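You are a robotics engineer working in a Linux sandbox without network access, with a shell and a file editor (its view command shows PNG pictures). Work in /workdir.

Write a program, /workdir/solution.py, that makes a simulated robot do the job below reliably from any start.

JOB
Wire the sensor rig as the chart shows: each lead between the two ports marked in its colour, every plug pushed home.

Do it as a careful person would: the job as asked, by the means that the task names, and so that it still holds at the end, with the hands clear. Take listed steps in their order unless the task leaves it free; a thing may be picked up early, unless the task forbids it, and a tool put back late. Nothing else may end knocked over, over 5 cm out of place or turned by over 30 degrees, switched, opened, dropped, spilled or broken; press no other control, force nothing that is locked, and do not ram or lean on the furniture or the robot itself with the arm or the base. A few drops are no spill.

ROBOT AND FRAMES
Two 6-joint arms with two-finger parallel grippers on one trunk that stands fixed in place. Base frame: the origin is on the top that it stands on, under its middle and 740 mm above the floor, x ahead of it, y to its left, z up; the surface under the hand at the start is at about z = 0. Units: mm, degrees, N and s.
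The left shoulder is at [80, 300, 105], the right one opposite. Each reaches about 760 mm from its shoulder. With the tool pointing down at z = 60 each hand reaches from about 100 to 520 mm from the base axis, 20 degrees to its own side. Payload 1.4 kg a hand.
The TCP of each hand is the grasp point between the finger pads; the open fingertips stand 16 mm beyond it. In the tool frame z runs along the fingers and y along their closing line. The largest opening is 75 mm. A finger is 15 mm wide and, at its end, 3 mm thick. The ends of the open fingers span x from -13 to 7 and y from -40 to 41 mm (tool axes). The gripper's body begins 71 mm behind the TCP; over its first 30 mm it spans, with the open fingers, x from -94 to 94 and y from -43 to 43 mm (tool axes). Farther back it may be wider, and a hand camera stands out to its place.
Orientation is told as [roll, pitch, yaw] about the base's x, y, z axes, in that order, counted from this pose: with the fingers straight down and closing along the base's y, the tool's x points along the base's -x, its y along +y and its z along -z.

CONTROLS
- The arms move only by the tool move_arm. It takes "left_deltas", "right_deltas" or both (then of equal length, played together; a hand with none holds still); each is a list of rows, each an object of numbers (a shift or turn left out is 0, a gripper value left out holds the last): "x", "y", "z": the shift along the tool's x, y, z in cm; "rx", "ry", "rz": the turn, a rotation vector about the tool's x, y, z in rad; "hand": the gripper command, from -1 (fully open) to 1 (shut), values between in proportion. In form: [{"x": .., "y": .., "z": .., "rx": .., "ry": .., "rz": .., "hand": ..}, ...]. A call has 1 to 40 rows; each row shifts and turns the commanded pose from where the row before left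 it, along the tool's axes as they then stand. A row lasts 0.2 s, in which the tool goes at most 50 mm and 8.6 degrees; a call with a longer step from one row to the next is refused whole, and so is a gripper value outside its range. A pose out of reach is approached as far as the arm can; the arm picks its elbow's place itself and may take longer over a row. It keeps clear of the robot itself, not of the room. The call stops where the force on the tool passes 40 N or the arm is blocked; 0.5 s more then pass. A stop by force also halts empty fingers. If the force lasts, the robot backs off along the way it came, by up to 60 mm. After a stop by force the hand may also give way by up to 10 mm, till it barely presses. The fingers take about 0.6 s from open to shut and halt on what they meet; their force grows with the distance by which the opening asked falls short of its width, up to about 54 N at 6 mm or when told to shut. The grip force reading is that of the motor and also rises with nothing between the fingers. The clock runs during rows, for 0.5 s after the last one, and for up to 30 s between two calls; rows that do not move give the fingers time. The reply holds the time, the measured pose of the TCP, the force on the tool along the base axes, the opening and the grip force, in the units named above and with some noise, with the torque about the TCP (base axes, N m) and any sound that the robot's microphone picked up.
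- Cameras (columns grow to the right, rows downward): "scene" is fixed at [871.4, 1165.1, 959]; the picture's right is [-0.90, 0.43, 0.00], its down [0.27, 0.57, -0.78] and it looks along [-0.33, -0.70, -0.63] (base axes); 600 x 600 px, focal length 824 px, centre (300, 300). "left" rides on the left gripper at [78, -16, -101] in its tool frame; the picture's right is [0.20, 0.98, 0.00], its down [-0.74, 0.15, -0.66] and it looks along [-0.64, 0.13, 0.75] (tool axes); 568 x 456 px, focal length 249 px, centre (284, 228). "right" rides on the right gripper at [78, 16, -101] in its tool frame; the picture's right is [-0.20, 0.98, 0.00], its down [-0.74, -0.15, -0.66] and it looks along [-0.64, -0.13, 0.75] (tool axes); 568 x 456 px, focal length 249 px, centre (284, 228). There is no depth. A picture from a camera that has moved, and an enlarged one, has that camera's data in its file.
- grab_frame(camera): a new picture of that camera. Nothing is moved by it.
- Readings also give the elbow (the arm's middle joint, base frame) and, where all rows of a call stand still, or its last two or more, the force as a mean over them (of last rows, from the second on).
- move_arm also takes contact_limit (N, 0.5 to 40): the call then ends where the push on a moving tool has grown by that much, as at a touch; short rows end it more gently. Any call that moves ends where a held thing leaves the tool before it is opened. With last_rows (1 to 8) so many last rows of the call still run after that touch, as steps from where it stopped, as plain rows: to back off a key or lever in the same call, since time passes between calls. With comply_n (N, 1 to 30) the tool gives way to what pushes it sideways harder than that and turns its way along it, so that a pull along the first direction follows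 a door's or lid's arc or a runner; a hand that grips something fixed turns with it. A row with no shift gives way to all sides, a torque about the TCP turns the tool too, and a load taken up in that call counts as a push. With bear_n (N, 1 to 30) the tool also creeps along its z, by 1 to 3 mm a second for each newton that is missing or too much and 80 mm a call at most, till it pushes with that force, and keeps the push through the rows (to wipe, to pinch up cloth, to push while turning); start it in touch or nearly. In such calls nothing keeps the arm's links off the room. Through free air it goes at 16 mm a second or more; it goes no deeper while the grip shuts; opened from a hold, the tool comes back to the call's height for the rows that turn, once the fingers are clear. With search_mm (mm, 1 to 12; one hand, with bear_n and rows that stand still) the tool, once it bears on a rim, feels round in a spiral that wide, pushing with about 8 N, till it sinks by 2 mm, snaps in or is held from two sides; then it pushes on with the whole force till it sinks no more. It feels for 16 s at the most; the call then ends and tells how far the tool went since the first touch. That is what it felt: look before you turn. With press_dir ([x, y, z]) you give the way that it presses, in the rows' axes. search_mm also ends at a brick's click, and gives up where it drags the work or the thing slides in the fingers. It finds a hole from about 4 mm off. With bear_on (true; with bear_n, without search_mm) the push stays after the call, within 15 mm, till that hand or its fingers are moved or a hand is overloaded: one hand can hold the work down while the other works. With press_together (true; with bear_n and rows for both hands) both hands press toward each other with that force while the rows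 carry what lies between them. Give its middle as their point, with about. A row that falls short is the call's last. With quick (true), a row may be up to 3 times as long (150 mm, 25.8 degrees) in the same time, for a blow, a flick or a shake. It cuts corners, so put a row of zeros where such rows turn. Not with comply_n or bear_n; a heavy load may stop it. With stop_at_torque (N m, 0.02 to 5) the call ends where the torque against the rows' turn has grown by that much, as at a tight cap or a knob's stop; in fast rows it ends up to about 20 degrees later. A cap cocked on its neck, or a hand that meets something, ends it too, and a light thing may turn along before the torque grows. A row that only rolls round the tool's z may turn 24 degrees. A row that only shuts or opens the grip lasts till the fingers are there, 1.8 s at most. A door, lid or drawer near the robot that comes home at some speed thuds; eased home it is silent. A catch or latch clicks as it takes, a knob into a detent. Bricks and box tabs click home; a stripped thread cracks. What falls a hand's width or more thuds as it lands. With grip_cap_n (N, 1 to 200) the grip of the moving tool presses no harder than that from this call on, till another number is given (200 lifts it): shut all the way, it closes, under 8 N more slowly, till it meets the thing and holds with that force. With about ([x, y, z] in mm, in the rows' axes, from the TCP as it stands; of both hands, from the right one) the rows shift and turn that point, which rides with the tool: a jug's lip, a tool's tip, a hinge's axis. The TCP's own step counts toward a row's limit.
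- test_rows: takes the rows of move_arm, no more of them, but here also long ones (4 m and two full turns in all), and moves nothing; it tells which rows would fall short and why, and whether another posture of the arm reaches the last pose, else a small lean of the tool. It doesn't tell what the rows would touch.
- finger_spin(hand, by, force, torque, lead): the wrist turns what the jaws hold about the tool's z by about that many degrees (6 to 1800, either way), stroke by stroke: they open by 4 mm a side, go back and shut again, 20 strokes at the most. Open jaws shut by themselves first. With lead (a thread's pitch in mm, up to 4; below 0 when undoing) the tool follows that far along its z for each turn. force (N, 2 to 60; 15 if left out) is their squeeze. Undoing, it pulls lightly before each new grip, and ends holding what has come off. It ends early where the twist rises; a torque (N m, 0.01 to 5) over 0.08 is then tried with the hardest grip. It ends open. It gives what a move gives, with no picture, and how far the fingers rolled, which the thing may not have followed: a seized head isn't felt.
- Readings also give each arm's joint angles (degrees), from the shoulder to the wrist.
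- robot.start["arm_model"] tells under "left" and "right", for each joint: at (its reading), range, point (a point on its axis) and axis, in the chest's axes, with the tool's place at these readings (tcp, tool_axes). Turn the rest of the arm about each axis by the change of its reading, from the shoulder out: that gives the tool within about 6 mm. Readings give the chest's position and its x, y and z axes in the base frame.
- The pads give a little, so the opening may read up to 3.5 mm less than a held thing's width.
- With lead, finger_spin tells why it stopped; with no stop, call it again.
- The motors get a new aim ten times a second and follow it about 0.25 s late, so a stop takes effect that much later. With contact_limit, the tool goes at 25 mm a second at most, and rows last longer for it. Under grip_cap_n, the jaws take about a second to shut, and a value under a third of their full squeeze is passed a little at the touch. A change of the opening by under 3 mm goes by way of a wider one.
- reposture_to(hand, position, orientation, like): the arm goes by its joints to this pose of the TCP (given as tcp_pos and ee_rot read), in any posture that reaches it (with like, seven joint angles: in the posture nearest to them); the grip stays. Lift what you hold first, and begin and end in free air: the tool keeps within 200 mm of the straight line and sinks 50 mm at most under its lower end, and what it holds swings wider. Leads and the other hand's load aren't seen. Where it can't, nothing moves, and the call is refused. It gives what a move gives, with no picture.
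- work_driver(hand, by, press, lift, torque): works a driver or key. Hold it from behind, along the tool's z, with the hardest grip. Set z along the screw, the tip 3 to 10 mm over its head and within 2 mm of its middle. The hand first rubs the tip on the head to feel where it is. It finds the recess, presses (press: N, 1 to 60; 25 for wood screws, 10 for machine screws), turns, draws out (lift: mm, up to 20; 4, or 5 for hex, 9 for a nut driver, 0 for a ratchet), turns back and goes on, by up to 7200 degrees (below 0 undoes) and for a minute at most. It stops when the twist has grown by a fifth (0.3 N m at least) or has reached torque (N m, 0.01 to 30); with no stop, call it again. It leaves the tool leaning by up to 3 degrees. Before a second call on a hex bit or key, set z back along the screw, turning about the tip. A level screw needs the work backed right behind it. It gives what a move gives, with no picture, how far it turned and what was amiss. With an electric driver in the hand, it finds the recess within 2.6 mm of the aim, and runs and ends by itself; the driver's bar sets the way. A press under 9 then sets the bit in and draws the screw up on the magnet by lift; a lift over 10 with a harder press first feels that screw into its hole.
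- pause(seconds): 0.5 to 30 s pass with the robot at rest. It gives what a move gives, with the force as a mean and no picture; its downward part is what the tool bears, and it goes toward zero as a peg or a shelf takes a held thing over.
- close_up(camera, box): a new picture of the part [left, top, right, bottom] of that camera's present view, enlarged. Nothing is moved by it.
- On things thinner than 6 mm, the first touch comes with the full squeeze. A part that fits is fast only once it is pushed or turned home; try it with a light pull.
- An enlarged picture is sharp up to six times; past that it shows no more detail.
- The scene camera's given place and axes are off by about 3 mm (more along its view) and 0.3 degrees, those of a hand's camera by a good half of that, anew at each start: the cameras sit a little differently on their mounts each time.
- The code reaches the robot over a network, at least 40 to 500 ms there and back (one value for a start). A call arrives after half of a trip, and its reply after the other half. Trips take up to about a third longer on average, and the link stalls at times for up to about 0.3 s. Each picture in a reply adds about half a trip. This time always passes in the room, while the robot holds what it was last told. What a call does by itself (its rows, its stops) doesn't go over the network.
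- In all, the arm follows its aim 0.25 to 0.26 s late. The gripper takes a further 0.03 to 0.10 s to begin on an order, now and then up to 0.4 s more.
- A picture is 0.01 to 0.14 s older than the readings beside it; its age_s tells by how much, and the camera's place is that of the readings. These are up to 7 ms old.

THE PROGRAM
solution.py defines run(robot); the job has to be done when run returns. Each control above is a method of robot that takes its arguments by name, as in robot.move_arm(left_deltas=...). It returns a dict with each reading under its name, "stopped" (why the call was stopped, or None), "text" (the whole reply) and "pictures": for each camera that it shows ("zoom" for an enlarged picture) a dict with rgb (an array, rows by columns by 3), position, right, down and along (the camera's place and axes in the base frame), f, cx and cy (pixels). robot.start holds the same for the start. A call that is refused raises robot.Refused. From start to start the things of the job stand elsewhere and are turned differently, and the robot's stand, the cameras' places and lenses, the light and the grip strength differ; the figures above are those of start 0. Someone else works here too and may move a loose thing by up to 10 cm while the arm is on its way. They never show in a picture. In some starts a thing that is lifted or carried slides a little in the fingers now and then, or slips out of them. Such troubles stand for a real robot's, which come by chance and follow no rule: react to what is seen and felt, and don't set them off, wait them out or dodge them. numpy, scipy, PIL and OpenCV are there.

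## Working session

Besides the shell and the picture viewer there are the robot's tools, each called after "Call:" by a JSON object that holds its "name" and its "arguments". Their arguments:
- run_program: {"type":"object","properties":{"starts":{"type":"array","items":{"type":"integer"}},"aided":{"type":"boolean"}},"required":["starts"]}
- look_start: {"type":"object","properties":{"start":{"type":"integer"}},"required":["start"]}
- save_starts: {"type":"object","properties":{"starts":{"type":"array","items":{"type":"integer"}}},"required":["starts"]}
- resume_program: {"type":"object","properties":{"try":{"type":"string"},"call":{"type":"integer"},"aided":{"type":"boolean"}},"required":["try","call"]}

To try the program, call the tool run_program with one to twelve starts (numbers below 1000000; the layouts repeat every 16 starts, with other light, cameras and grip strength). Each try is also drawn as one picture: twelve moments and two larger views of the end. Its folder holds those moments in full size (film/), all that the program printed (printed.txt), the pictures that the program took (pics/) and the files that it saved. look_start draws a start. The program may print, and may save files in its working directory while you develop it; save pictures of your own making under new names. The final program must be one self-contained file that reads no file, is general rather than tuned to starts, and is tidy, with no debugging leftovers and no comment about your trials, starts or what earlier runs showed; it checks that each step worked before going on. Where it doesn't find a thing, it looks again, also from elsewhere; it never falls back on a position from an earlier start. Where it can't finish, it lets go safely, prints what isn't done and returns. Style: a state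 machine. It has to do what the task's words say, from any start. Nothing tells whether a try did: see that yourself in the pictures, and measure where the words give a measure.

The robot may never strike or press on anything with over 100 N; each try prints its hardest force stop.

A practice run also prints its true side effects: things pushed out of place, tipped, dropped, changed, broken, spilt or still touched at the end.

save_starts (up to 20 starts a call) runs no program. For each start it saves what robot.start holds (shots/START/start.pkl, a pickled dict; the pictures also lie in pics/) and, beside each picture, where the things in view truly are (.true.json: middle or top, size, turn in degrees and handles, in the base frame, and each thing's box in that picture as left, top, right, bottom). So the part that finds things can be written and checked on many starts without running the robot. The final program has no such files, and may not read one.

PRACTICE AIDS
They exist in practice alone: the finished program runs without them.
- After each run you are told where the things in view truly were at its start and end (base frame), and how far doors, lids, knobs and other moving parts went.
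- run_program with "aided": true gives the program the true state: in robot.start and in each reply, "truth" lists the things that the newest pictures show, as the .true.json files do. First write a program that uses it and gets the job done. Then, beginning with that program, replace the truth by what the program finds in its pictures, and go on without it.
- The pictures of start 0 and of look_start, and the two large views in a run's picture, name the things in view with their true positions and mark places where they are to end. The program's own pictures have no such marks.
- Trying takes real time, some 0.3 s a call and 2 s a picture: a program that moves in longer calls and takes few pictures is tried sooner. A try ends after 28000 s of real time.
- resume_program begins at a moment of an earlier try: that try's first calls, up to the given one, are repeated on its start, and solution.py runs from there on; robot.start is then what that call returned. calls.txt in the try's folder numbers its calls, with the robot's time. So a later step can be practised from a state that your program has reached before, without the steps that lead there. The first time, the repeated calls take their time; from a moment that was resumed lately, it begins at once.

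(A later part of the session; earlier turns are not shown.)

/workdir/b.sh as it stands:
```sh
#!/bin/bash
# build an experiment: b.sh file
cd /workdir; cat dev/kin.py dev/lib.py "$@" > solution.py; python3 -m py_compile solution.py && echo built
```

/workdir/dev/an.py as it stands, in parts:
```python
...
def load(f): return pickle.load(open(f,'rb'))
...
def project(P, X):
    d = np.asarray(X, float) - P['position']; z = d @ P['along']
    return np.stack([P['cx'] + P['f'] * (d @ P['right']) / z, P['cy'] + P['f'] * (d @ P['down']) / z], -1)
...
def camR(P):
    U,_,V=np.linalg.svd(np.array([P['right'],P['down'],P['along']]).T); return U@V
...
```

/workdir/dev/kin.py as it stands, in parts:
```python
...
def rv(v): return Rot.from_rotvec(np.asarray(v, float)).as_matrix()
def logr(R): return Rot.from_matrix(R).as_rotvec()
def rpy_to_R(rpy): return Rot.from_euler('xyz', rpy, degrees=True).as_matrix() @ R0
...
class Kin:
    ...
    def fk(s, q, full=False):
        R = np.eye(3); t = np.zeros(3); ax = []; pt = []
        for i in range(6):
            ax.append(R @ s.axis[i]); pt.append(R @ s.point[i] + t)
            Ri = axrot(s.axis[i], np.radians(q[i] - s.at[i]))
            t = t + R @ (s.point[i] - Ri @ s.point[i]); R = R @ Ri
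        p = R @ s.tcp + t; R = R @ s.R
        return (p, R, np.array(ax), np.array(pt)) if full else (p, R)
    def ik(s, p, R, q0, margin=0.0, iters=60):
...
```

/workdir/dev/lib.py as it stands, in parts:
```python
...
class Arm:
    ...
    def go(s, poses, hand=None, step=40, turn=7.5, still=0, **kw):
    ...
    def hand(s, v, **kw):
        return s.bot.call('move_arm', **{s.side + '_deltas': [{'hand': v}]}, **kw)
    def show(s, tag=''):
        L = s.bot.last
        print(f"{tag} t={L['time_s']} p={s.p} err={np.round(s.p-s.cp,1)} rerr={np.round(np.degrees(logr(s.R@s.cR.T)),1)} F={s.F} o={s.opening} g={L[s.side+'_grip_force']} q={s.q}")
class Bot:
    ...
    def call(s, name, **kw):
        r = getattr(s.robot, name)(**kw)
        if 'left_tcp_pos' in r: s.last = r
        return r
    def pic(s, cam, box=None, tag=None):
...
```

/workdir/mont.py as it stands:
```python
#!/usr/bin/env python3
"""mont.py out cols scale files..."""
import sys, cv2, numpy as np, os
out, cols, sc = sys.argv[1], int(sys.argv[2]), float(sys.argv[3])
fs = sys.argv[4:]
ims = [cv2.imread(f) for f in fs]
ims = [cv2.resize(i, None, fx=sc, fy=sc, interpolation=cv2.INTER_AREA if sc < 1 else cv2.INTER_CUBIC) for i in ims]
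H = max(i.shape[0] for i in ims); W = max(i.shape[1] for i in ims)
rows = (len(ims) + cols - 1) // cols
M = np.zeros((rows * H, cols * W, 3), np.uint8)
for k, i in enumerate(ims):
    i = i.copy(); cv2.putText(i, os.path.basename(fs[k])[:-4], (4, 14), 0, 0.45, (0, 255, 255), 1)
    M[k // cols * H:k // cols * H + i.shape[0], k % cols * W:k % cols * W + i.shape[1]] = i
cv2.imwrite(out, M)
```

```bash
cd /workdir; cat > dev/t_cal2.py <<'EOF'
import sys; sys.path.insert(0,'/workdir/dev')
from an import *
st=load('shots/0/start.pkl'); K=Kin(st['arm_model']['left'])
for run in sys.argv[1:]:
    D=load(f'{run}/cal.pkl')
    # nominal consistency
    e=[(K.fk(q)[0]-P['state']['left_tcp_pos']) for q,P,Q,n in D]; print('fk vs reading',np.mean(e,0),np.std(e,0))
    c=[rpy_to_R(P['state']['left_ee_rot']).T@(P['position']-P['state']['left_tcp_pos']) for q,P,Q,n in D]; print('cam in tool',np.mean(c,0),np.std(c,0))
    qs=np.array([d[0] for d in D]); sg=np.sign(np.diff(np.vstack([K.at,qs]),axis=0))
    rows=[];y=[]
    for (q,P,Q,n),s in zip(D,sg):
        p,R,ax,pt=K.fk(q,True); c=P['position']
        tw=lambda a,o:np.r_[np.cross(a,c-o),150*a]*np.pi/180
        J=np.array([tw(ax[i],pt[i]) for i in range(6)]).T
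        base=np.hstack([np.vstack([np.eye(3),np.zeros((3,3))]),np.array([tw(a,np.array([366,190,36])) for a in np.eye(3)]).T])
        tool=np.hstack([np.vstack([R,np.zeros((3,3))]),np.array([tw(a,c) for a in R.T]).T])
        m=[(1.5,(pt[1]+pt[2])/2),(1.2,(pt[2]+pt[3])/2),(0.5,pt[3]),(0.4,pt[4]),(0.9,p+R@[-44,0,-85])]
        first=[0,0,1,3,4,4]
        tau=np.array([sum(w*9.81e-3*np.cross(x-pt[i],[0,0,-1])@ax[i] for w,x in m[first[i]:]) for i in range(6)])
        rows.append(dict(off=J,base=base,tool=tool,grav=J[:,1:5]*tau[1:5],gain=J*(q-qs.mean(0))/57,back=J*s,sin=J*np.sin(np.radians(q)),cos=J*np.cos(np.radians(q)),scale=np.r_[c-[366,190,36],0,0,0][:,None]/100))
        y.append(np.r_[Q['position']-c,150*logr(camR(Q)@camR(P).T)])
    y=np.concatenate(y)
    for names in (['base'],['off','base','tool'],['off','base','tool','scale'],['off','base','tool','grav'],['off','base','tool','gain'],['off','base','tool','back'],['off','base','tool','grav','gain','back','scale'],['off','base','tool','sin','cos','back','scale']):
        A=np.vstack([np.hstack([r[n] for n in names]) for r in rows]); w=np.ones(len(y))
        for it in range(5):
            x=np.linalg.solve((A.T*w)@A+0.02*np.eye(A.shape[1]),(A.T*w)@y); r=y-A@x; w=1/(1+(r/1.5)**2)
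        print(names[3:] or names,'mad',1.48*np.median(np.abs(r.reshape(-1,6)),0))
        i=0
        if len(names) in (3,7):
          for n in names: k=rows[0][n].shape[1]; print('     ',n,x[i:i+k]); i+=k
EOF
python3 dev/t_cal2.py runs/005_start0 runs/005_start16
```

```text
fk vs reading [-0.12  0.02 -0.14] [0.16 0.16 0.21]
cam in tool [  78.02  -15.77 -101.22] [0.57 0.68 0.31]
['base'] mad [3.76 2.74 1.81 1.31 2.5  0.87]
['off', 'base', 'tool'] mad [0.55 0.76 0.34 0.38 0.27 0.33]
      off [ 0.91  0.64 -0.25  0.05  0.25  2.44]
      base [-5.01  1.43 -2.27  0.24 -1.01  1.05]
      tool [-0.37 -0.72 -2.65  0.12  0.01 -0.07]
['scale'] mad [0.42 0.58 0.28 0.39 0.33 0.33]
['grav'] mad [0.63 0.72 0.38 0.23 0.24 0.46]
['gain'] mad [0.52 0.57 0.36 0.22 0.33 0.43]
['back'] mad [0.58 0.48 0.24 0.31 0.3  0.22]
['grav', 'gain', 'back', 'scale'] mad [0.4  0.26 0.21 0.22 0.35 0.2 ]
      off [ 0.86  0.68  0.34 -0.78  0.24  2.36]
      base [-3.53  0.92  1.49  0.15 -1.25  1.02]
      tool [-1.15 -1.   -1.28  0.12 -0.05 -0.12]
      grav [-0.    0.03  0.48  0.47]
      gain [-0.04  0.12 -0.08  0.28 -0.01 -0.03]
      back [-0.12 -0.02  0.   -0.   -0.01  0.02]
      scale [0.82]
['sin', 'cos', 'back', 'scale'] mad [0.31 0.39 0.22 0.25 0.33 0.16]
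      off [ 0.75  1.06 -0.04 -0.74  0.12  2.41]
      base [-3.5   0.92 -0.49  0.17 -1.18  1.04]
      tool [-1.23 -0.98 -1.37  0.13 -0.04 -0.14]
      sin [ 0.02  0.12  0.3   0.28  0.14 -0.08]
      cos [ 0.14 -0.46 -0.01  0.65  0.27 -0.14]
      back [-0.13 -0.02  0.   -0.01 -0.01  0.02]
      scale [0.9]
fk vs reading [-0.08  0.03 -0.06] [0.19 0.19 0.23]
cam in tool [  77.68  -16.54 -100.92] [0.8  0.49 0.31]
['base'] mad [2.36 2.12 1.43 1.15 2.1  0.73]
['off', 'base', 'tool'] mad [0.88 0.79 0.59 0.54 0.51 0.43]
      off [ 0.64  0.77 -0.48  0.25  0.22  1.66]
      base [-5.9   1.83 -2.62  0.17 -1.1   0.92]
      tool [ 1.11 -0.95 -1.39  0.01 -0.01 -0.26]
['scale'] mad [0.68 0.77 0.52 0.56 0.55 0.44]
['grav'] mad [0.81 0.79 0.55 0.56 0.43 0.47]
['gain'] mad [0.78 0.83 0.58 0.52 0.57 0.54]
['back'] mad [0.81 0.89 0.58 0.51 0.42 0.19]
['grav', 'gain', 'back', 'scale'] mad [0.54 0.79 0.55 0.53 0.5  0.29]
      off [ 0.61  0.85  0.09 -0.24  0.19  1.71]
      base [-5.    1.52  0.67  0.08 -1.37  0.85]
      tool [ 0.89 -0.97 -0.3   0.01 -0.06 -0.25]
      grav [ 0.01 -0.03  0.4  -0.16]
      gain [-0.01  0.18  0.17  0.14 -0.47 -0.05]
      back [-0.11 -0.03 -0.03 -0.01  0.01 -0.02]
      scale [0.33]
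['sin', 'cos', 'back', 'scale'] mad [0.44 0.77 0.43 0.51 0.5  0.27]
      off [ 0.55  2.12 -0.51  0.52  0.08  1.72]
      base [-4.67  1.41 -0.88  0.09 -1.35  0.87]
      tool [ 0.64 -0.96 -0.32  0.02 -0.06 -0.28]
      sin [-0.02  0.44  0.21 -0.47  0.13 -0.08]
      cos [ 0.08 -1.27 -0.15  0.23  0.38 -0.08]
      back [-0.11 -0.04 -0.04 -0.01  0.01 -0.02]
      scale [0.53]
```

```bash
cd /workdir; cat > dev/lib2.py <<'EOF'
OFF=np.array([0.91,0.64,-0.25,0.05,0.25,2.44]); BT=np.array([-5.01,1.43,-2.27]); BR=rv(np.radians([0.24,-1.01,1.05])); BO=np.array([366,190,36.])
def true_pose(A,q=None):
    p,R=A.kin.fk((A.q if q is None else q)+OFF); return BR@(p-BO)+BO+BT, BR@R
def cmd(A,p,R):
    q,e=A.kin.ik(BR.T@(np.array(p)-BT-BO)+BO,BR.T@R,A.q)
    if e>0.5: print('  ik miss',round(e,1),q.round())
    return A.kin.fk(q-OFF)
def toolR(az,tilt):
    """x side toward azimuth az; tilt>0 lifts the camera side"""
    h=np.array([np.cos(np.radians(az)),np.sin(np.radians(az)),0]); t=np.radians(tilt)
    x=h*np.cos(t)+np.array([0,0,np.sin(t)]); z=h*np.sin(t)-np.array([0,0,np.cos(t)])
    return np.array([x,np.cross(z,x),z]).T
def width(mm): return float(np.clip(1-mm/37.5,-1,1))
def snap(B,tag,X=None,half=50):
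    S=B.S
    if X is None: X=true_pose(B.L)[0]
    u=project(S,X); B.pic('scene',[u[0]-half,u[1]-half,u[0]+half,u[1]+half],tag+'_s')
    B.pic('left',[237,130,337,210],tag+'_h')
def mk(robot):
    B=Bot(robot); B.S=pickle.load(open('/workdir/shots/0/start.pkl','rb'))['pictures']['scene']; return B
EOF
cat > dev/e3.py <<'EOF'
def run(robot):
    B = mk(robot); L = B.L
    c=np.array([380,481,0.]); az=-108; u=np.array([np.cos(np.radians(az)),np.sin(np.radians(az)),0])
    R=toolR(az,25); corner=np.array([-10,0,16.])
    at=lambda X,R,g: cmd(L,X-R@g,R)
    g0=c-2*u
    L.go([at(g0+[0,0,60],R,corner)],hand=width(34),still=1); L.show('above')
    L.go([at(g0+[0,0,15],R,corner)],still=1); L.show('near'); snap(B,'a0')
    r=L.go([at(g0+[0,0,-10],R,corner)],contact_limit=5,step=3); L.show('touch'); p,R1=true_pose(L); print(p+R1@corner)
    L.go([(L.cp+[0,0,0.7],L.cR)],still=1); L.show('back'); snap(B,'a1')
    L.hand(1.0,grip_cap_n=6); L.show('shut'); snap(B,'a2')
    L.go([at(g0+[0,0,50],R,corner)],still=1); L.show('lift'); snap(B,'a3')
    G=np.array([-8,0,12.]); X=np.array([380,520,0.])
    R=toolR(-155,-48)
    L.go([at(X+[0,0,60],toolR(-130,0),G),at(X+[0,0,45],R,G)],still=1); L.show('turned'); snap(B,'a4'); B.pic('scene',None,'a4_full')
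EOF
./b.sh dev/lib2.py dev/e3.py
```

```text
built
```

Call:
{"name": "run_program", "arguments": {"starts": [0]}}

```text
start 0: the program ran to its end; ended at 21 s after 18 calls; force stops 0; side effects: none; picture: runs/006_start0/film.png
truly, at the start (base frame, mm): blue lead middle [433.0, 585.0, 3.0]; blue plug middle [380.0, 481.0, 5.0], turned -18.0 degrees; blue plug middle [418.0, 469.0, 5.0], turned -18.0 degrees; yellow lead middle [617.0, 454.0, 3.0]; yellow plug middle [531.0, 371.0, 6.0], turned -37.0 degrees; yellow plug middle [563.0, 347.0, 6.0], turned -37.0 degrees; red lead middle [678.0, 392.0, 3.0]; red plug middle [584.0, 321.0, 6.0], turned -43.0 degrees; red plug middle [613.0, 294.0, 6.0], turned -43.0 degrees; green lead middle [10.0, 70.0, 3.0]; green plug middle [90.0, 171.0, 7.0], turned -47.0 degrees; green plug middle [117.0, 141.0, 7.0], turned -47.0 degrees; purple lead middle [98.0, -18.0, 3.0]; purple plug middle [206.0, 29.0, 5.0], turned -76.0 degrees; purple plug middle [215.0, -10.0, 5.0], turned -76.0 degrees; orange lead middle [145.0, -150.0, 3.0]
truly, at the end (base frame, mm): blue lead middle [431.0, 585.0, 3.0]; blue plug middle [379.0, 481.0, 5.0], turned -17.0 degrees; blue plug middle [402.0, 473.0, 5.0], turned -24.0 degrees; yellow lead middle [617.0, 454.0, 3.0]; yellow plug middle [531.0, 371.0, 6.0], turned -37.0 degrees; yellow plug middle [563.0, 347.0, 6.0], turned -37.0 degrees; red lead middle [678.0, 392.0, 3.0]; red plug middle [584.0, 321.0, 6.0], turned -43.0 degrees; red plug middle [613.0, 294.0, 6.0], turned -43.0 degrees; green lead middle [10.0, 70.0, 3.0]; green plug middle [90.0, 171.0, 7.0], turned -47.0 degrees; green plug middle [117.0, 141.0, 7.0], turned -47.0 degrees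; purple lead middle [98.0, -18.0, 3.0]; purple plug middle [206.0, 29.0, 5.0], turned -76.0 degrees; purple plug middle [215.0, -10.0, 5.0], turned -76.0 degrees; orange lead middle [145.0, -150.0, 3.0]
  ik miss 109.0 [-38.  62.  25.  88.  77.  31.]
above t=3.0 p=[469.4 551.6  74.1] err=[-0.6  1.1  1.3] rerr=[ 0.4 -0.1 -0.1] F=[-7.4 -5.4 -1.8] o=34.0 g=0.1 q=[-38.5  61.1  25.3  87.7  76.9  28.5]
  ik miss 36.7 [-38.  57.  49.  88.  77.  31.]
near t=4.7 p=[408.2 502.7  24.8] err=[ 0.   0.9 -0.7] rerr=[0.1 0.  0.3] F=[6.4 6.4 1. ] o=34.0 g=0.0 q=[-38.6  56.6  49.6  87.9  76.7  28.7]
  ik miss 9.4 [-38.  58.  55.  88.  77.  31.]
  ! left stopped in row 2 (left hand): the force on the tool changed by as much as was asked; the commanded pose now lies on the row's line, as far along as the tool got []
touch t=7.2 p=[407.9 500.8  23.5] err=[0. 0. 0.] rerr=[0. 0. 0.] F=[0.7 0.4 0.5] o=34.0 g=0.1 q=[-38.4  56.5  50.1  87.7  76.7  28.8]
[404.79087458 501.13398536   1.78007429]
back t=8.4 p=[406.6 500.3  23.1] err=[-1.3 -0.5 -1.1] rerr=[0.  0.1 0.1] F=[1.8 1.2 0.3] o=34.0 g=0.1 q=[-38.5  56.2  50.8  87.4  76.7  28.8]
shut t=12.3 p=[406.3 499.8  23.4] err=[-1.6 -1.  -0.8] rerr=[-0.1  0.1  0.1] F=[ 1.9 -0.1  0.5] o=0.5 g=0.4 q=[-38.5  56.2  50.8  87.5  76.7  28.7]
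  ik miss 118.4 [-38.  62.  27.  88.  77.  31.]
lift t=15.2 p=[463.  545.6  62.3] err=[-1.  -0.2  1.1] rerr=[ 0.   0.1 -0.1] F=[-2.2 -1.2 -0.7] o=0.2 g=0.0 q=[-38.5  61.6  27.3  88.4  76.8  28.5]
turned t=19.8 p=[374.5 517.7  51.4] err=[ 0.5 -0.5  0.9] rerr=[ 0.1  0.5 -0.1] F=[-0.8  0.9  1.7] o=0.2 g=0.0 q=[-37.3  -0.6 133.1   1.2  81.  -11.5]
```

```bash
cd /workdir; cat > dev/t_reach.py <<'EOF'
import sys; sys.path.insert(0,'/workdir/dev')
from an import *
st=load('shots/0/start.pkl'); K=Kin(st['arm_model']['left'])
p,R,ax,pt=K.fk([0,0,90,90,90,0],True); print(p,R,ax,pt)
def toolR(az,tilt):
    h=np.array([np.cos(np.radians(az)),np.sin(np.radians(az)),0]); t=np.radians(tilt)
    x=h*np.cos(t)+np.array([0,0,np.sin(t)]); z=h*np.sin(t)-np.array([0,0,np.cos(t)])
    return np.array([x,np.cross(z,x),z]).T
G=np.array([-8,0,12.])
for z in (5,35,70):
  print('z',z,' rows r; cols angle of x side from inward radial; min..max tilt')
  for r in range(130,640,50):
    s=''
    for d in (0,30,60,75,90,105,115):
        ok=[]
        for t in range(-60,41,5):
            R=toolR(180+d,t); q,e=K.ik(np.array([60+r,300,z])-R@G,R,[0,20,90,50,90,d],2,40)
            if e<0.5: ok.append(t)
        s+=f'{ok[0]:4d}..{ok[-1]:3d} ' if ok else '     -    '
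    print(r,s)
EOF
python3 dev/t_reach.py
```

```text
[280.99 300.   188.67] [[-1.  0. -0.]
 [ 0.  1. -0.]
 [ 0. -0. -1.]] [[ 0.  0. -1.]
 [ 0.  1.  0.]
 [ 0.  1. -0.]
 [ 0.  1. -0.]
 [ 1. -0. -0.]
 [ 0.  0.  1.]] [[ 60.   300.    64.1 ]
 [ 80.   299.93 105.  ]
 [ 79.95 300.   369.06]
 [325.02 299.97 428.96]
 [364.45 300.02 354.96]
 [324.96 300.04 319.73]]
z 5  rows r; cols angle of x side from inward radial; min..max tilt
130  -40.. 40  -55.. 40  -45.. 40  -35.. 40  -25.. 40  -15.. 40  -10.. 40 
180  -45.. 40  -60.. 40  -55.. 40  -45.. 40  -30.. 40  -20.. 40  -10.. 40 
230  -50.. 35  -60.. 40  -60.. 40  -50.. 40  -35.. 40  -20.. 40  -10.. 40 
280  -55.. 30  -60.. 30  -60.. 40  -60.. 40  -40.. 40  -25.. 40  -10.. 40 
330  -60.. 20  -60.. 25  -60.. 35  -60.. 40  -45.. 40  -25.. 40  -10.. 40 
380  -60.. 15  -60.. 15  -60.. 30  -60.. 40  -50.. 40  -25.. 40  -10.. 40 
430  -60..  5  -60..  5  -60.. 15  -60.. 30  -50.. 40  -30.. 40  -10.. 40 
480  -60.. -5  -60.. -5  -60..  0  -60.. 10  -40.. 35  -20.. 40  -10.. 40 
530  -60..-15  -60..-15  -60..-20  -60..-30      -      15.. 40    5.. 40 
580  -60..-25  -60..-25  -60..-40      -         -         -      35.. 40 
630  -60..-35  -60..-40      -         -         -         -         -    
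z 35  rows r; cols angle of x side from inward radial; min..max tilt
130  -40.. 40  -55.. 40  -45.. 40  -35.. 40  -25.. 40  -15.. 40  -10.. 40 
180  -55.. 40  -60.. 40  -55.. 40  -45.. 40  -30.. 40  -20.. 40  -10.. 40 
230  -55.. 30  -60.. 35  -60.. 40  -50.. 40  -35.. 40  -20.. 40  -10.. 40 
280  -60.. 25  -60.. 25  -60.. 40  -60.. 40  -40.. 40  -25.. 40  -10.. 40 
330  -60.. 15  -60.. 20  -60.. 30  -60.. 40  -45.. 40  -25.. 40  -10.. 40 
380  -60.. 10  -60.. 10  -60.. 20  -60.. 35  -50.. 40  -25.. 40  -10.. 40 
430  -60..  0  -60..  5  -60.. 10  -60.. 20  -50.. 40  -25.. 40  -10.. 40 
480  -60.. -5  -60.. -5  -60.. -5  -60..  0  -25.. 25  -10.. 40   -5.. 40 
530  -60..-15  -60..-15  -60..-25  -60..-40      -      25.. 40   10.. 40 
580  -60..-25  -60..-30  -60..-45      -         -         -      40.. 40 
630  -60..-40  -60..-40      -         -         -         -         -    
z 70  rows r; cols angle of x side from inward radial; min..max tilt
130  -45.. 30  -50.. 35  -45.. 40  -35.. 40  -25.. 40  -15.. 40  -10.. 40 
180  -55.. 25  -60.. 30  -55.. 40  -45.. 40  -30.. 40  -20.. 40  -10.. 40 
230  -60.. 20  -60.. 25  -60.. 35  -50.. 40  -35.. 40  -20.. 40  -10.. 40 
280  -60.. 15  -60.. 20  -60.. 30  -60.. 40  -40.. 40  -25.. 40  -10.. 40 
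330  -60.. 10  -60.. 15  -60.. 25  -60.. 35  -45.. 40  -25.. 40  -10.. 40 
380  -60..  5  -60..  5  -60.. 15  -60.. 25  -45.. 40  -25.. 40  -10.. 40 
430  -60..  0  -60..  0  -60..  0  -60.. 10  -35.. 40  -15.. 40  -10.. 40 
480  -60..-10  -60..-10  -60..-10  -60..-15      -       5.. 40    0.. 40 
530  -60..-20  -60..-20  -60..-30      -         -         -      20.. 40 
580  -60..-30  -60..-35  -60..-50      -         -         -         -    
630  -60..-40  -60..-45      -         -         -         -         -    
```

```bash
cd /workdir; cat > dev/e3.py <<'EOF'
def run(robot):
    B = mk(robot); L = B.L
    c=np.array([380,481,0.]); az=-108; u=np.array([np.cos(np.radians(az)),np.sin(np.radians(az)),0])
    R=toolR(az,0); corner=np.array([-3,0,16.])
    at=lambda X,R,g: cmd(L,X-R@g,R)
    g0=c-2*u
    L.go([at(g0+[0,0,60],R,corner)],hand=width(34),still=1); L.show('above')
    L.go([at(g0+[0,0,10],R,corner)],still=1); L.show('near'); snap(B,'a0')
    r=L.go([at(g0+[0,0,-10],R,corner)],contact_limit=5,step=3); L.show('touch'); p,R1=true_pose(L); print(p+R1@corner)
    L.go([(L.cp+[0,0,1.0],L.cR)],still=1); L.show('back'); snap(B,'a1')
    L.hand(1.0,grip_cap_n=20); L.show('shut'); snap(B,'a2')
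    L.go([at(g0+[0,0,50],R,corner)],still=1); L.show('lift'); snap(B,'a3')
    X=np.array([330,480,0.]); az=139; R=toolR(az,0)
    L.go([at(X+[0,0,50],toolR(190,0),corner),at(X+[0,0,30],R,corner),at(X+[0,0,2],R,corner)],still=1); L.show('placed')
    L.hand(width(30)); snap(B,'a4')
    R=toolR(az,25); corner=np.array([-10,0,16.])
    L.go([at(X+[0,0,10],toolR(az,0),corner),at(X+[0,0,8],R,corner)],still=1); L.show('near'); snap(B,'a5')
    r=L.go([at(X+[0,0,-10],R,corner)],contact_limit=5,step=3); L.show('touch'); p,R1=true_pose(L); print(p+R1@corner)
    L.go([(L.cp+[0,0,1.0],L.cR)],still=1); L.show('back')
    L.hand(1.0,grip_cap_n=6); L.show('shut'); snap(B,'a6')
    G=np.array([-8,0,12.])
    L.go([at(X+[0,0,45],R,G),at(X+[0,0,45],toolR(az,-48),G)],still=1); L.show('turned'); snap(B,'a7'); B.pic('scene',None,'a7_full')
EOF
./b.sh dev/lib2.py dev/e3.py
```

```text
built
```

Call:
{"name": "run_program", "arguments": {"starts": [0]}}

```text
start 0: the program ran to its end; ended at 39 s after 30 calls; force stops 0; side effects: none; picture: runs/007_start0/film.png
truly, at the start (base frame, mm): blue lead middle [433.0, 585.0, 3.0]; blue plug middle [380.0, 481.0, 5.0], turned -18.0 degrees; blue plug middle [418.0, 469.0, 5.0], turned -18.0 degrees; yellow lead middle [617.0, 454.0, 3.0]; yellow plug middle [531.0, 371.0, 6.0], turned -37.0 degrees; yellow plug middle [563.0, 347.0, 6.0], turned -37.0 degrees; red lead middle [678.0, 392.0, 3.0]; red plug middle [584.0, 321.0, 6.0], turned -43.0 degrees; red plug middle [613.0, 294.0, 6.0], turned -43.0 degrees; green lead middle [10.0, 70.0, 3.0]; green plug middle [90.0, 171.0, 7.0], turned -47.0 degrees; green plug middle [117.0, 141.0, 7.0], turned -47.0 degrees; purple lead middle [98.0, -18.0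, 3.0]; purple plug middle [206.0, 29.0, 5.0], turned -76.0 degrees; purple plug middle [215.0, -10.0, 5.0], turned -76.0 degrees; orange lead middle [145.0, -150.0, 3.0]
truly, at the end (base frame, mm): blue lead middle [458.0, 491.0, 3.0]; blue plug middle [323.0, 491.0, 5.0], turned -88.0 degrees; blue plug middle [392.0, 390.0, 5.0], turned -53.0 degrees; yellow lead middle [617.0, 454.0, 3.0]; yellow plug middle [531.0, 371.0, 6.0], turned -37.0 degrees; yellow plug middle [563.0, 347.0, 6.0], turned -37.0 degrees; red lead middle [678.0, 392.0, 3.0]; red plug middle [584.0, 321.0, 6.0], turned -43.0 degrees; red plug middle [613.0, 294.0, 6.0], turned -43.0 degrees; green lead middle [10.0, 70.0, 3.0]; green plug middle [90.0, 171.0, 7.0], turned -47.0 degrees; green plug middle [117.0, 141.0, 7.0], turned -47.0 degrees; purple lead middle [98.0, -18.0, 3.0]; purple plug middle [206.0, 29.0, 5.0], turned -76.0 degrees; purple plug middle [215.0, -10.0, 5.0], turned -76.0 degrees; orange lead middle [145.0, -150.0, 3.0]
above t=3.0 p=[386.8 483.9  82.1] err=[0.8 0.6 2.3] rerr=[ 0.2 -0.1 -0.3] F=[3.2 3.  1. ] o=34.0 g=0.1 q=[-33.2  31.9  73.5  75.1  90.2  35.9]
near t=4.4 p=[386.7 484.3  32.3] err=[1.3 1.  2.5] rerr=[ 0.2 -0.1 -0.3] F=[ 0.1 -0.3  0. ] o=34.0 g=0.2 q=[-33.3  33.3  82.6  64.5  90.2  35.8]
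  ! left stopped in row 7 (left hand): the force on the tool changed by as much as was asked; the commanded pose now lies on the row's line, as far along as the tool got []
touch t=8.1 p=[385.8 483.4  17.1] err=[0. 0. 0.] rerr=[0. 0. 0.] F=[4.2 3.1 0.4] o=34.0 g=0.0 q=[-33.3  33.9  85.3  61.2  90.2  35.9]
[381.01181394 483.40516971  -3.02179752]
back t=9.3 p=[385.7 483.3  17. ] err=[-0.1 -0.1 -1.1] rerr=[0. 0. 0.] F=[2.3 0.9 0.1] o=34.0 g=0.1 q=[-33.3  33.8  85.4  61.2  90.2  35.9]
shut t=12.8 p=[385.2 483.7  18. ] err=[-0.6  0.3 -0.1] rerr=[-0.   0.2  0.3] F=[-2.4 -2.6  0. ] o=16.3 g=16.2 q=[-33.3  33.9  85.   61.6  90.3  36.2]
lift t=15.3 p=[385.8 483.1  69.3] err=[-0.  -0.2 -0.5] rerr=[-0.2  0.4 -0.1] F=[-5.3 -4.1 -1.6] o=16.3 g=16.5 q=[-33.2  32.3  75.9  72.8  90.2  36.1]
placed t=21.1 p=[335.8 486.   20.1] err=[-0.4 -0.  -1.8] rerr=[-0.2  0.1  0.3] F=[-3.3 -1.1 -1.2] o=16.3 g=16.2 q=[-26.9  20.7 104.4  55.7  89.9 -70.2]
near t=25.8 p=[335.8 485.8  30.3] err=[-0.8  0.1 -0.2] rerr=[-0.2 -0.1  0.1] F=[ 0.9  1.  -0.3] o=30.5 g=0.0 q=[-17.6  32.1  93.6  68.5 110.7 -58.5]
  ! left stopped in row 6 (left hand): the force on the tool changed by as much as was asked; the commanded pose now lies on the row's line, as far along as the tool got []
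touch t=28.9 p=[334.7 486.   24.4] err=[0. 0. 0.] rerr=[0. 0. 0.] F=[-5.3 -1.3  0.7] o=30.5 g=0.0 q=[-17.6  32.6  94.4  67.4 110.9 -58.5]
[327.92013667 480.35426633   1.88517959]
back t=30.1 p=[335.2 485.5  24.6] err=[ 0.5 -0.5 -0.8] rerr=[ 0.  -0.  -0.1] F=[-1.6 -0.4  0.6] o=30.5 g=0.1 q=[-17.5  32.6  94.3  67.5 110.9 -58.5]
shut t=32.8 p=[335.6 486.8  28.1] err=[0.9 0.8 2.7] rerr=[ 0.3  0.2 -0.4] F=[0.7 0.3 1.5] o=0.7 g=0.4 q=[-17.5  32.5  93.8  68.1 111.3 -58.7]
turned t=37.1 p=[330.5 493.9  51.6] err=[2.2 0.3 0.1] rerr=[ 0.3 -0.1 -0.1] F=[1.  0.1 1. ] o=0.8 g=0.0 q=[-51.7  15.6 108.7  58.9  42.7 -96.8]
```

```bash
cd /workdir; d=$(ls -d runs/*_start0 | tail -1); ./mont.py v/a.png 4 0.65 $d/a{1,2,3,4}_s.png $d/a{1,2,3,4}_h.png $d/a{5,6,7}_s.png $d/a7_full.png $d/a{5,6,7}_h.png
```

```text
(no output)
```

View /workdir/v/a.png

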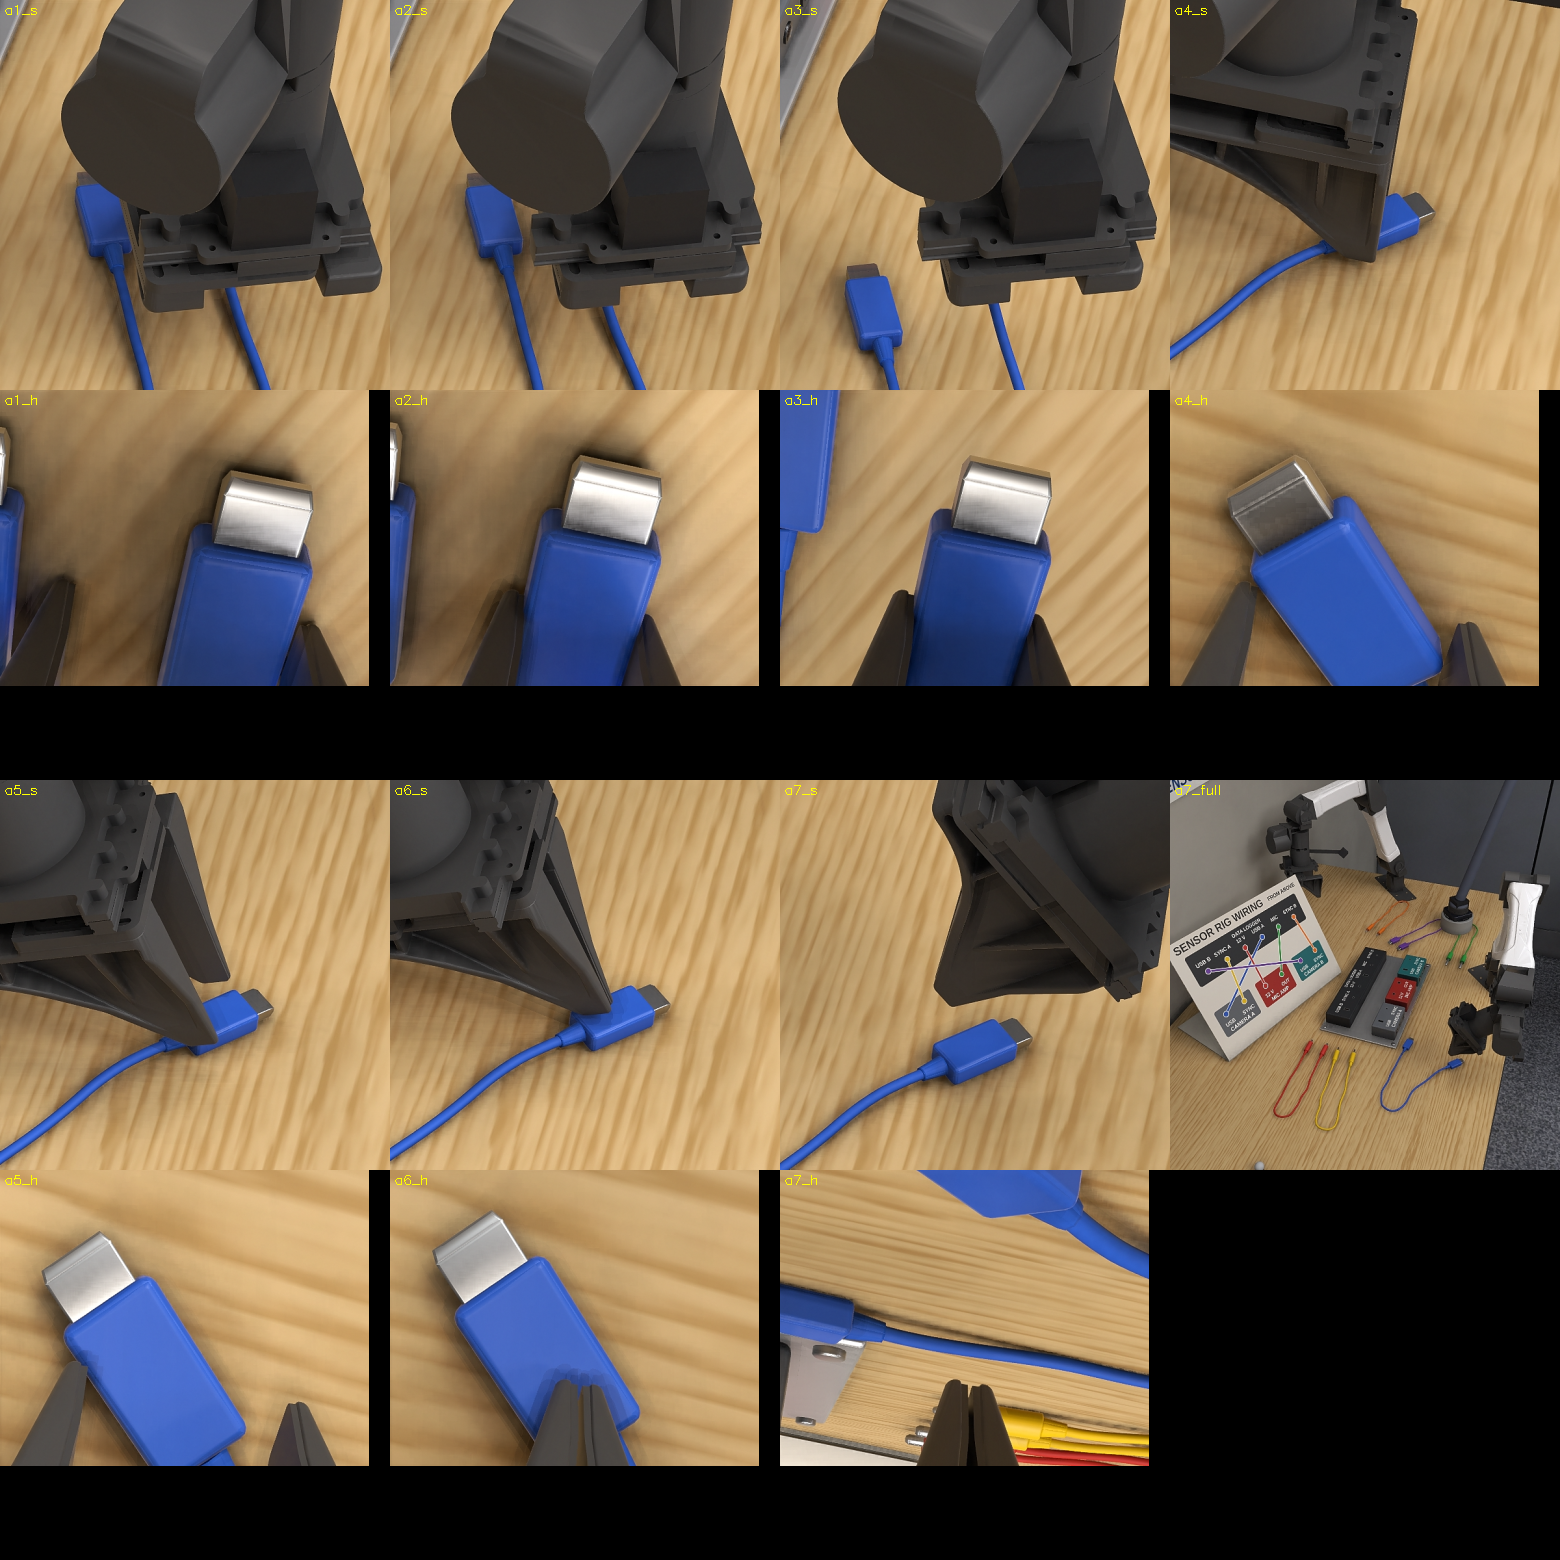

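```bash
cd /workdir; tail -3 runs/007_start0/calls.txt; cat > dev/e4.py <<'EOF'
def run(robot):
    B = mk(robot); L = B.L
    c=np.array([323,491,-2.5]); az=182; u=np.array([np.cos(np.radians(az)),np.sin(np.radians(az)),0])
    at=lambda X,R,g: cmd(L,X-R@g,R)
    R=toolR(az,21); corner=np.array([-10,0,16.]); X=c-4*u
    L.go([at(X+[0,0,50],toolR(az,0),corner),at(X+[0,0,14],toolR(az,17),corner)],hand=width(32),still=1); L.show('near'); snap(B,'a5')
    L.go([at(X+[0,0,4],R,corner)],still=1); L.show('near')
    r=L.go([at(X+[0,0,-10],R,corner)],contact_limit=8,step=3); L.show('touch'); p,R1=true_pose(L); print(p+R1@corner)
    L.go([(L.cp+[0,0,1.5],L.cR)],still=1); L.show('back')
    L.hand(1.0,grip_cap_n=6); L.show('shut'); snap(B,'a6')
    G=np.array([-8,0,12.])
    L.go([at(X+[0,0,20],toolR(az,15),G),at(X+[0,0,45],toolR(az,0),G),at(X+[0,0,45],toolR(az,-48),G)],still=1); L.show('turned'); snap(B,'a7'); B.pic('scene',None,'a7_full')
    r=L.go([at(X+[0,0,15],toolR(az,-48),G)],contact_limit=5,step=3); L.show('touch'); p,R1=true_pose(L); print(p+R1@G); snap(B,'a8')
EOF
./b.sh dev/lib2.py dev/e4.py
```

```text
28 37.5 s close_up
29 38.0 s close_up
30 38.5 s grab_frame
built
```

Call:
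{"name": "resume_program", "arguments": {"try": "runs/007_start0", "call": 27}}

```text
start 0: the program ran to its end; ended at 57 s after 16 calls; force stops 0; side effects: blue lead a is still touched; picture: runs/008_start0/film.png
truly, at the start (base frame, mm): blue lead middle [433.0, 585.0, 3.0]; blue plug middle [380.0, 481.0, 5.0], turned -18.0 degrees; blue plug middle [418.0, 469.0, 5.0], turned -18.0 degrees; yellow lead middle [617.0, 454.0, 3.0]; yellow plug middle [531.0, 371.0, 6.0], turned -37.0 degrees; yellow plug middle [563.0, 347.0, 6.0], turned -37.0 degrees; red lead middle [678.0, 392.0, 3.0]; red plug middle [584.0, 321.0, 6.0], turned -43.0 degrees; red plug middle [613.0, 294.0, 6.0], turned -43.0 degrees; green lead middle [10.0, 70.0, 3.0]; green plug middle [90.0, 171.0, 7.0], turned -47.0 degrees; green plug middle [117.0, 141.0, 7.0], turned -47.0 degrees; purple lead middle [98.0, -18.0, 3.0]; purple plug middle [206.0, 29.0, 5.0], turned -76.0 degrees; purple plug middle [215.0, -10.0, 5.0], turned -76.0 degrees; orange lead middle [145.0, -150.0, 3.0]
truly, at the end (base frame, mm): blue lead middle [431.0, 508.0, 28.0]; blue plug middle [327.0, 494.0, 22.0], turned -88.0 degrees; blue plug middle [385.0, 393.0, 5.0], turned -39.0 degrees; yellow lead middle [617.0, 454.0, 3.0]; yellow plug middle [531.0, 371.0, 6.0], turned -37.0 degrees; yellow plug middle [563.0, 347.0, 6.0], turned -37.0 degrees; red lead middle [678.0, 392.0, 3.0]; red plug middle [584.0, 321.0, 6.0], turned -43.0 degrees; red plug middle [613.0, 294.0, 6.0], turned -43.0 degrees; green lead middle [10.0, 70.0, 3.0]; green plug middle [90.0, 171.0, 7.0], turned -47.0 degrees; green plug middle [117.0, 141.0, 7.0], turned -47.0 degrees; purple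 lead middle [98.0, -18.0, 3.0]; purple plug middle [206.0, 29.0, 5.0], turned -76.0 degrees; purple plug middle [215.0, -10.0, 5.0], turned -76.0 degrees; orange lead middle [145.0, -150.0, 3.0]
near t=39.7 p=[328.7 496.6  34.3] err=[-0.9  1.   0.4] rerr=[-0.1 -0.6  0.2] F=[-0.3  0.   0.8] o=32.0 g=0.2 q=[-29.   38.8  78.5  78.2  97.2 -28.3]
near t=42.1 p=[330.  496.4  24. ] err=[-0.8  0.7 -0.3] rerr=[-0.2 -0.4  0.1] F=[-4.8 -3.  -0.3] o=32.0 g=0.1 q=[-28.2  43.5  74.8  81.   98.8 -27.2]
touch t=43.9 p=[331.5 496.4  19.5] err=[0.9 0.7 9.2] rerr=[ 0.1 -0.6 -0.1] F=[1.9 1.1 5. ] o=32.0 g=0.0 q=[-28.1  43.8  75.3  79.9  98.9 -27.2]
[328.21304083 492.24996485  -3.54901716]
back t=45.2 p=[331.4 496.5  19.6] err=[0.8 0.8 7.8] rerr=[ 0.1 -0.6 -0.1] F=[0.6 0.1 3.2] o=32.0 g=0.1 q=[-28.1  43.7  75.4  79.9  99.  -27.2]
shut t=47.9 p=[331.2 497.8  19.3] err=[0.6 2.1 7.5] rerr=[ 0.5 -0.5 -0.2] F=[2.  1.3 4.3] o=16.9 g=5.8 q=[-28.1  43.7  75.4  79.8  99.4 -27.2]
turned t=52.4 p=[319.7 495.3  47.4] err=[-0.7  0.2 -1.2] rerr=[0.  0.5 0.3] F=[1.5 1.  0. ] o=16.9 g=6.2 q=[-48.5  -7.6 138.2  13.   58.  -38.2]
  ! left stopped in row 6 (left hand): the force on the tool changed by as much as was asked; the commanded pose now lies on the row's line, as far along as the tool got []
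touch t=56.1 p=[320.5 496.7  36.4] err=[0. 0. 0.] rerr=[0. 0. 0.] F=[ 1.2 -0.5 -0.2] o=16.9 g=6.2 q=[-48.8  -6.1 140.2   9.   57.5 -38.1]
[327.09775765 492.49644456  30.09843973]
```

```bash
cd /workdir; d=$(ls -d runs/*_start0* | tail -1); ./mont.py v/a.png 4 0.65 $d/a{5,6,7,8}_s.png $d/a{5,6,7,8}_h.png
```

```text
(no output)
```

View /workdir/v/a.png

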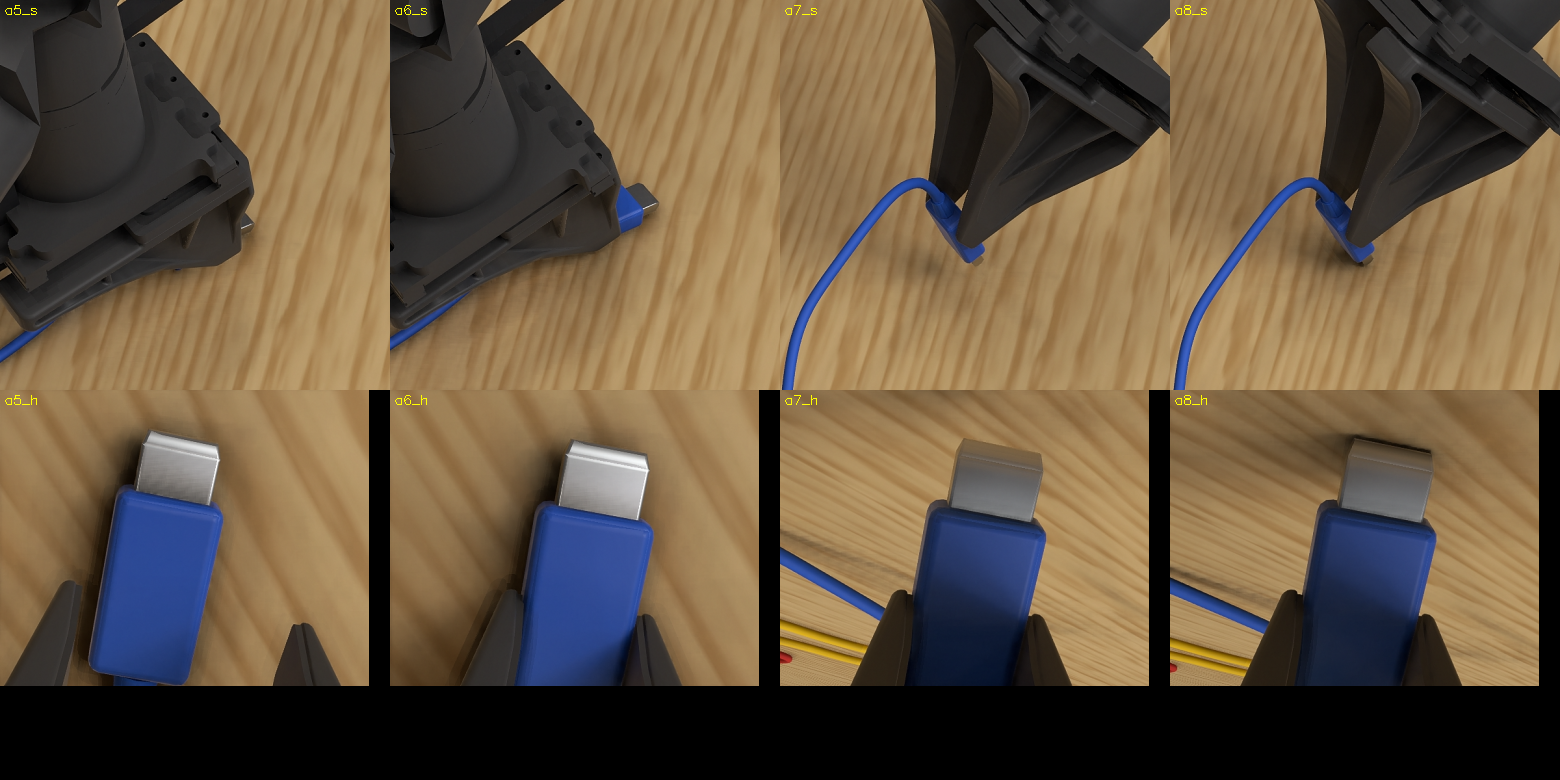

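```bash
cd /workdir; tail -3 runs/008_start0/calls.txt; cat > dev/e4.py <<'EOF'
def tr(B,name='blue plug'):
    r=B.call('grab_frame',camera='scene'); print('   truth',[(t['centre'],t['tilt'],t['yaw']) for t in r['truth'] if t['name']==name] if not isinstance(r['truth'],dict) else r['truth'])
def run(robot):
    B = mk(robot); L = B.L
    az=182; u=np.array([np.cos(np.radians(az)),np.sin(np.radians(az)),0])
    at=lambda X,R,g: cmd(L,X-R@g,R)
    G=np.array([-8,0,12.]); p,R1=true_pose(L); X=p+R1@G
    tr(B)
    L.hand(1.0,grip_cap_n=3); L.show('cap')
    L.go([at(X+[0,0,-9],toolR(az,-48),G)],step=3,still=1); L.show('press'); snap(B,'a1'); tr(B)
    L.go([at(X+12*u+[0,0,-9],toolR(az,-48),G)],step=3,still=1); L.show('vault'); snap(B,'a2'); tr(B)
    L.go([at(X+12*u+[0,0,-9],toolR(az,-32),G)],turn=3,still=1); L.show('rot'); snap(B,'a3'); tr(B)
    L.go([at(X+12*u+[0,0,-9],toolR(az,-15),G)],turn=3,still=1); L.show('rot'); snap(B,'a4'); tr(B)
EOF
./b.sh dev/lib2.py dev/e4.py
```

```text
41 56.1 s move_arm
42 56.5 s close_up
43 57.0 s close_up
built
```

Call:
{"name": "resume_program", "arguments": {"try": "runs/008_start0", "call": 41, "aided": true}}

```text
start 0: the program ran to its end; ended at 73 s after 18 calls; force stops 0; side effects: blue lead a is still touched; picture: runs/009_start0/film.png
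truly, at the start (base frame, mm): blue lead middle [433.0, 585.0, 3.0]; blue plug middle [380.0, 481.0, 5.0], turned -18.0 degrees; blue plug middle [418.0, 469.0, 5.0], turned -18.0 degrees; yellow lead middle [617.0, 454.0, 3.0]; yellow plug middle [531.0, 371.0, 6.0], turned -37.0 degrees; yellow plug middle [563.0, 347.0, 6.0], turned -37.0 degrees; red lead middle [678.0, 392.0, 3.0]; red plug middle [584.0, 321.0, 6.0], turned -43.0 degrees; red plug middle [613.0, 294.0, 6.0], turned -43.0 degrees; green lead middle [10.0, 70.0, 3.0]; green plug middle [90.0, 171.0, 7.0], turned -47.0 degrees; green plug middle [117.0, 141.0, 7.0], turned -47.0 degrees; purple lead middle [98.0, -18.0, 3.0]; purple plug middle [206.0, 29.0, 5.0], turned -76.0 degrees; purple plug middle [215.0, -10.0, 5.0], turned -76.0 degrees; orange lead middle [145.0, -150.0, 3.0]
truly, at the end (base frame, mm): blue lead middle [431.0, 508.0, 12.0]; blue plug middle [308.0, 493.0, 20.0], turned -88.0 degrees; blue plug middle [385.0, 392.0, 5.0], turned -38.0 degrees; yellow lead middle [617.0, 454.0, 3.0]; yellow plug middle [531.0, 371.0, 6.0], turned -37.0 degrees; yellow plug middle [563.0, 347.0, 6.0], turned -37.0 degrees; red lead middle [678.0, 392.0, 3.0]; red plug middle [584.0, 321.0, 6.0], turned -43.0 degrees; red plug middle [613.0, 294.0, 6.0], turned -43.0 degrees; green lead middle [10.0, 70.0, 3.0]; green plug middle [117.0, 141.0, 7.0], turned -47.0 degrees; purple lead middle [98.0, -18.0, 3.0]; purple plug middle [206.0, 29.0, 5.0], turned -76.0 degrees; purple plug middle [215.0, -10.0, 5.0], turned -76.0 degrees; orange lead middle [145.0, -150.0, 3.0]; orange plug middle [233.0, -70.0, 6.0], turned -57.0 degrees
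   truth [([327.0, 494.0, 23.0], 23, -88.0), ([385.0, 392.0, 5.0], 90, -38.0)]
cap t=57.0 p=[320.4 496.4  37.5] err=[0. 0. 0.] rerr=[-0.1  0.  -0.1] F=[ 0.  -0.5 -0.8] o=16.8 g=6.2 q=[-48.8  -6.2 139.9   9.5  57.4 -38.4]
press t=59.2 p=[324.  497.4  35.2] err=[3.6 0.9 6.5] rerr=[ 0.1 -1.1 -0.1] F=[-1.2 -1.6  2.7] o=16.8 g=4.6 q=[-48.9  -5.3 140.3   7.5  56.6 -38.1]
   truth [([330.0, 495.0, 22.0], 30, -88.0), ([385.0, 392.0, 5.0], 90, -38.0)]
vault t=62.8 p=[316.1 498.6  35.2] err=[7.7 2.5 6.4] rerr=[ 0.6 -1.7 -0.5] F=[ 0.6 -0.3  1.3] o=16.8 g=4.7 q=[-50.6  -6.5 141.6   7.7  55.2 -40. ]
   truth [([323.0, 496.0, 22.0], 29, -89.0), ([385.0, 392.0, 5.0], 90, -38.0)]
rot t=66.7 p=[310.5 495.8  32.9] err=[ 0.9 -0.4  0.3] rerr=[-0.1 -0.6  0. ] F=[-0.9 -0.7  1.1] o=16.8 g=4.7 q=[-44.   -0.7 128.9  27.   69.  -40. ]
   truth [([312.0, 494.0, 18.0], 46, -88.0), ([385.0, 392.0, 5.0], 90, -38.0)]
rot t=70.8 p=[310.3 494.9  35.6] err=[-1.7 -1.4 -0.6] rerr=[-0.2 -0.   0.1] F=[-1.  -1.1 -0.1] o=16.8 g=4.4 q=[-37.6   9.8 113.7  44.8  81.4 -37.3]
   truth [([308.0, 493.0, 20.0], 64, -88.0), ([385.0, 392.0, 5.0], 90, -38.0)]
```

```bash
cd /workdir; d=$(ls -d runs/*_start0* | tail -1); ./mont.py v/a.png 4 0.65 $d/a{1,2,3,4}_s.png $d/a{1,2,3,4}_h.png
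```

```text
(no output)
```

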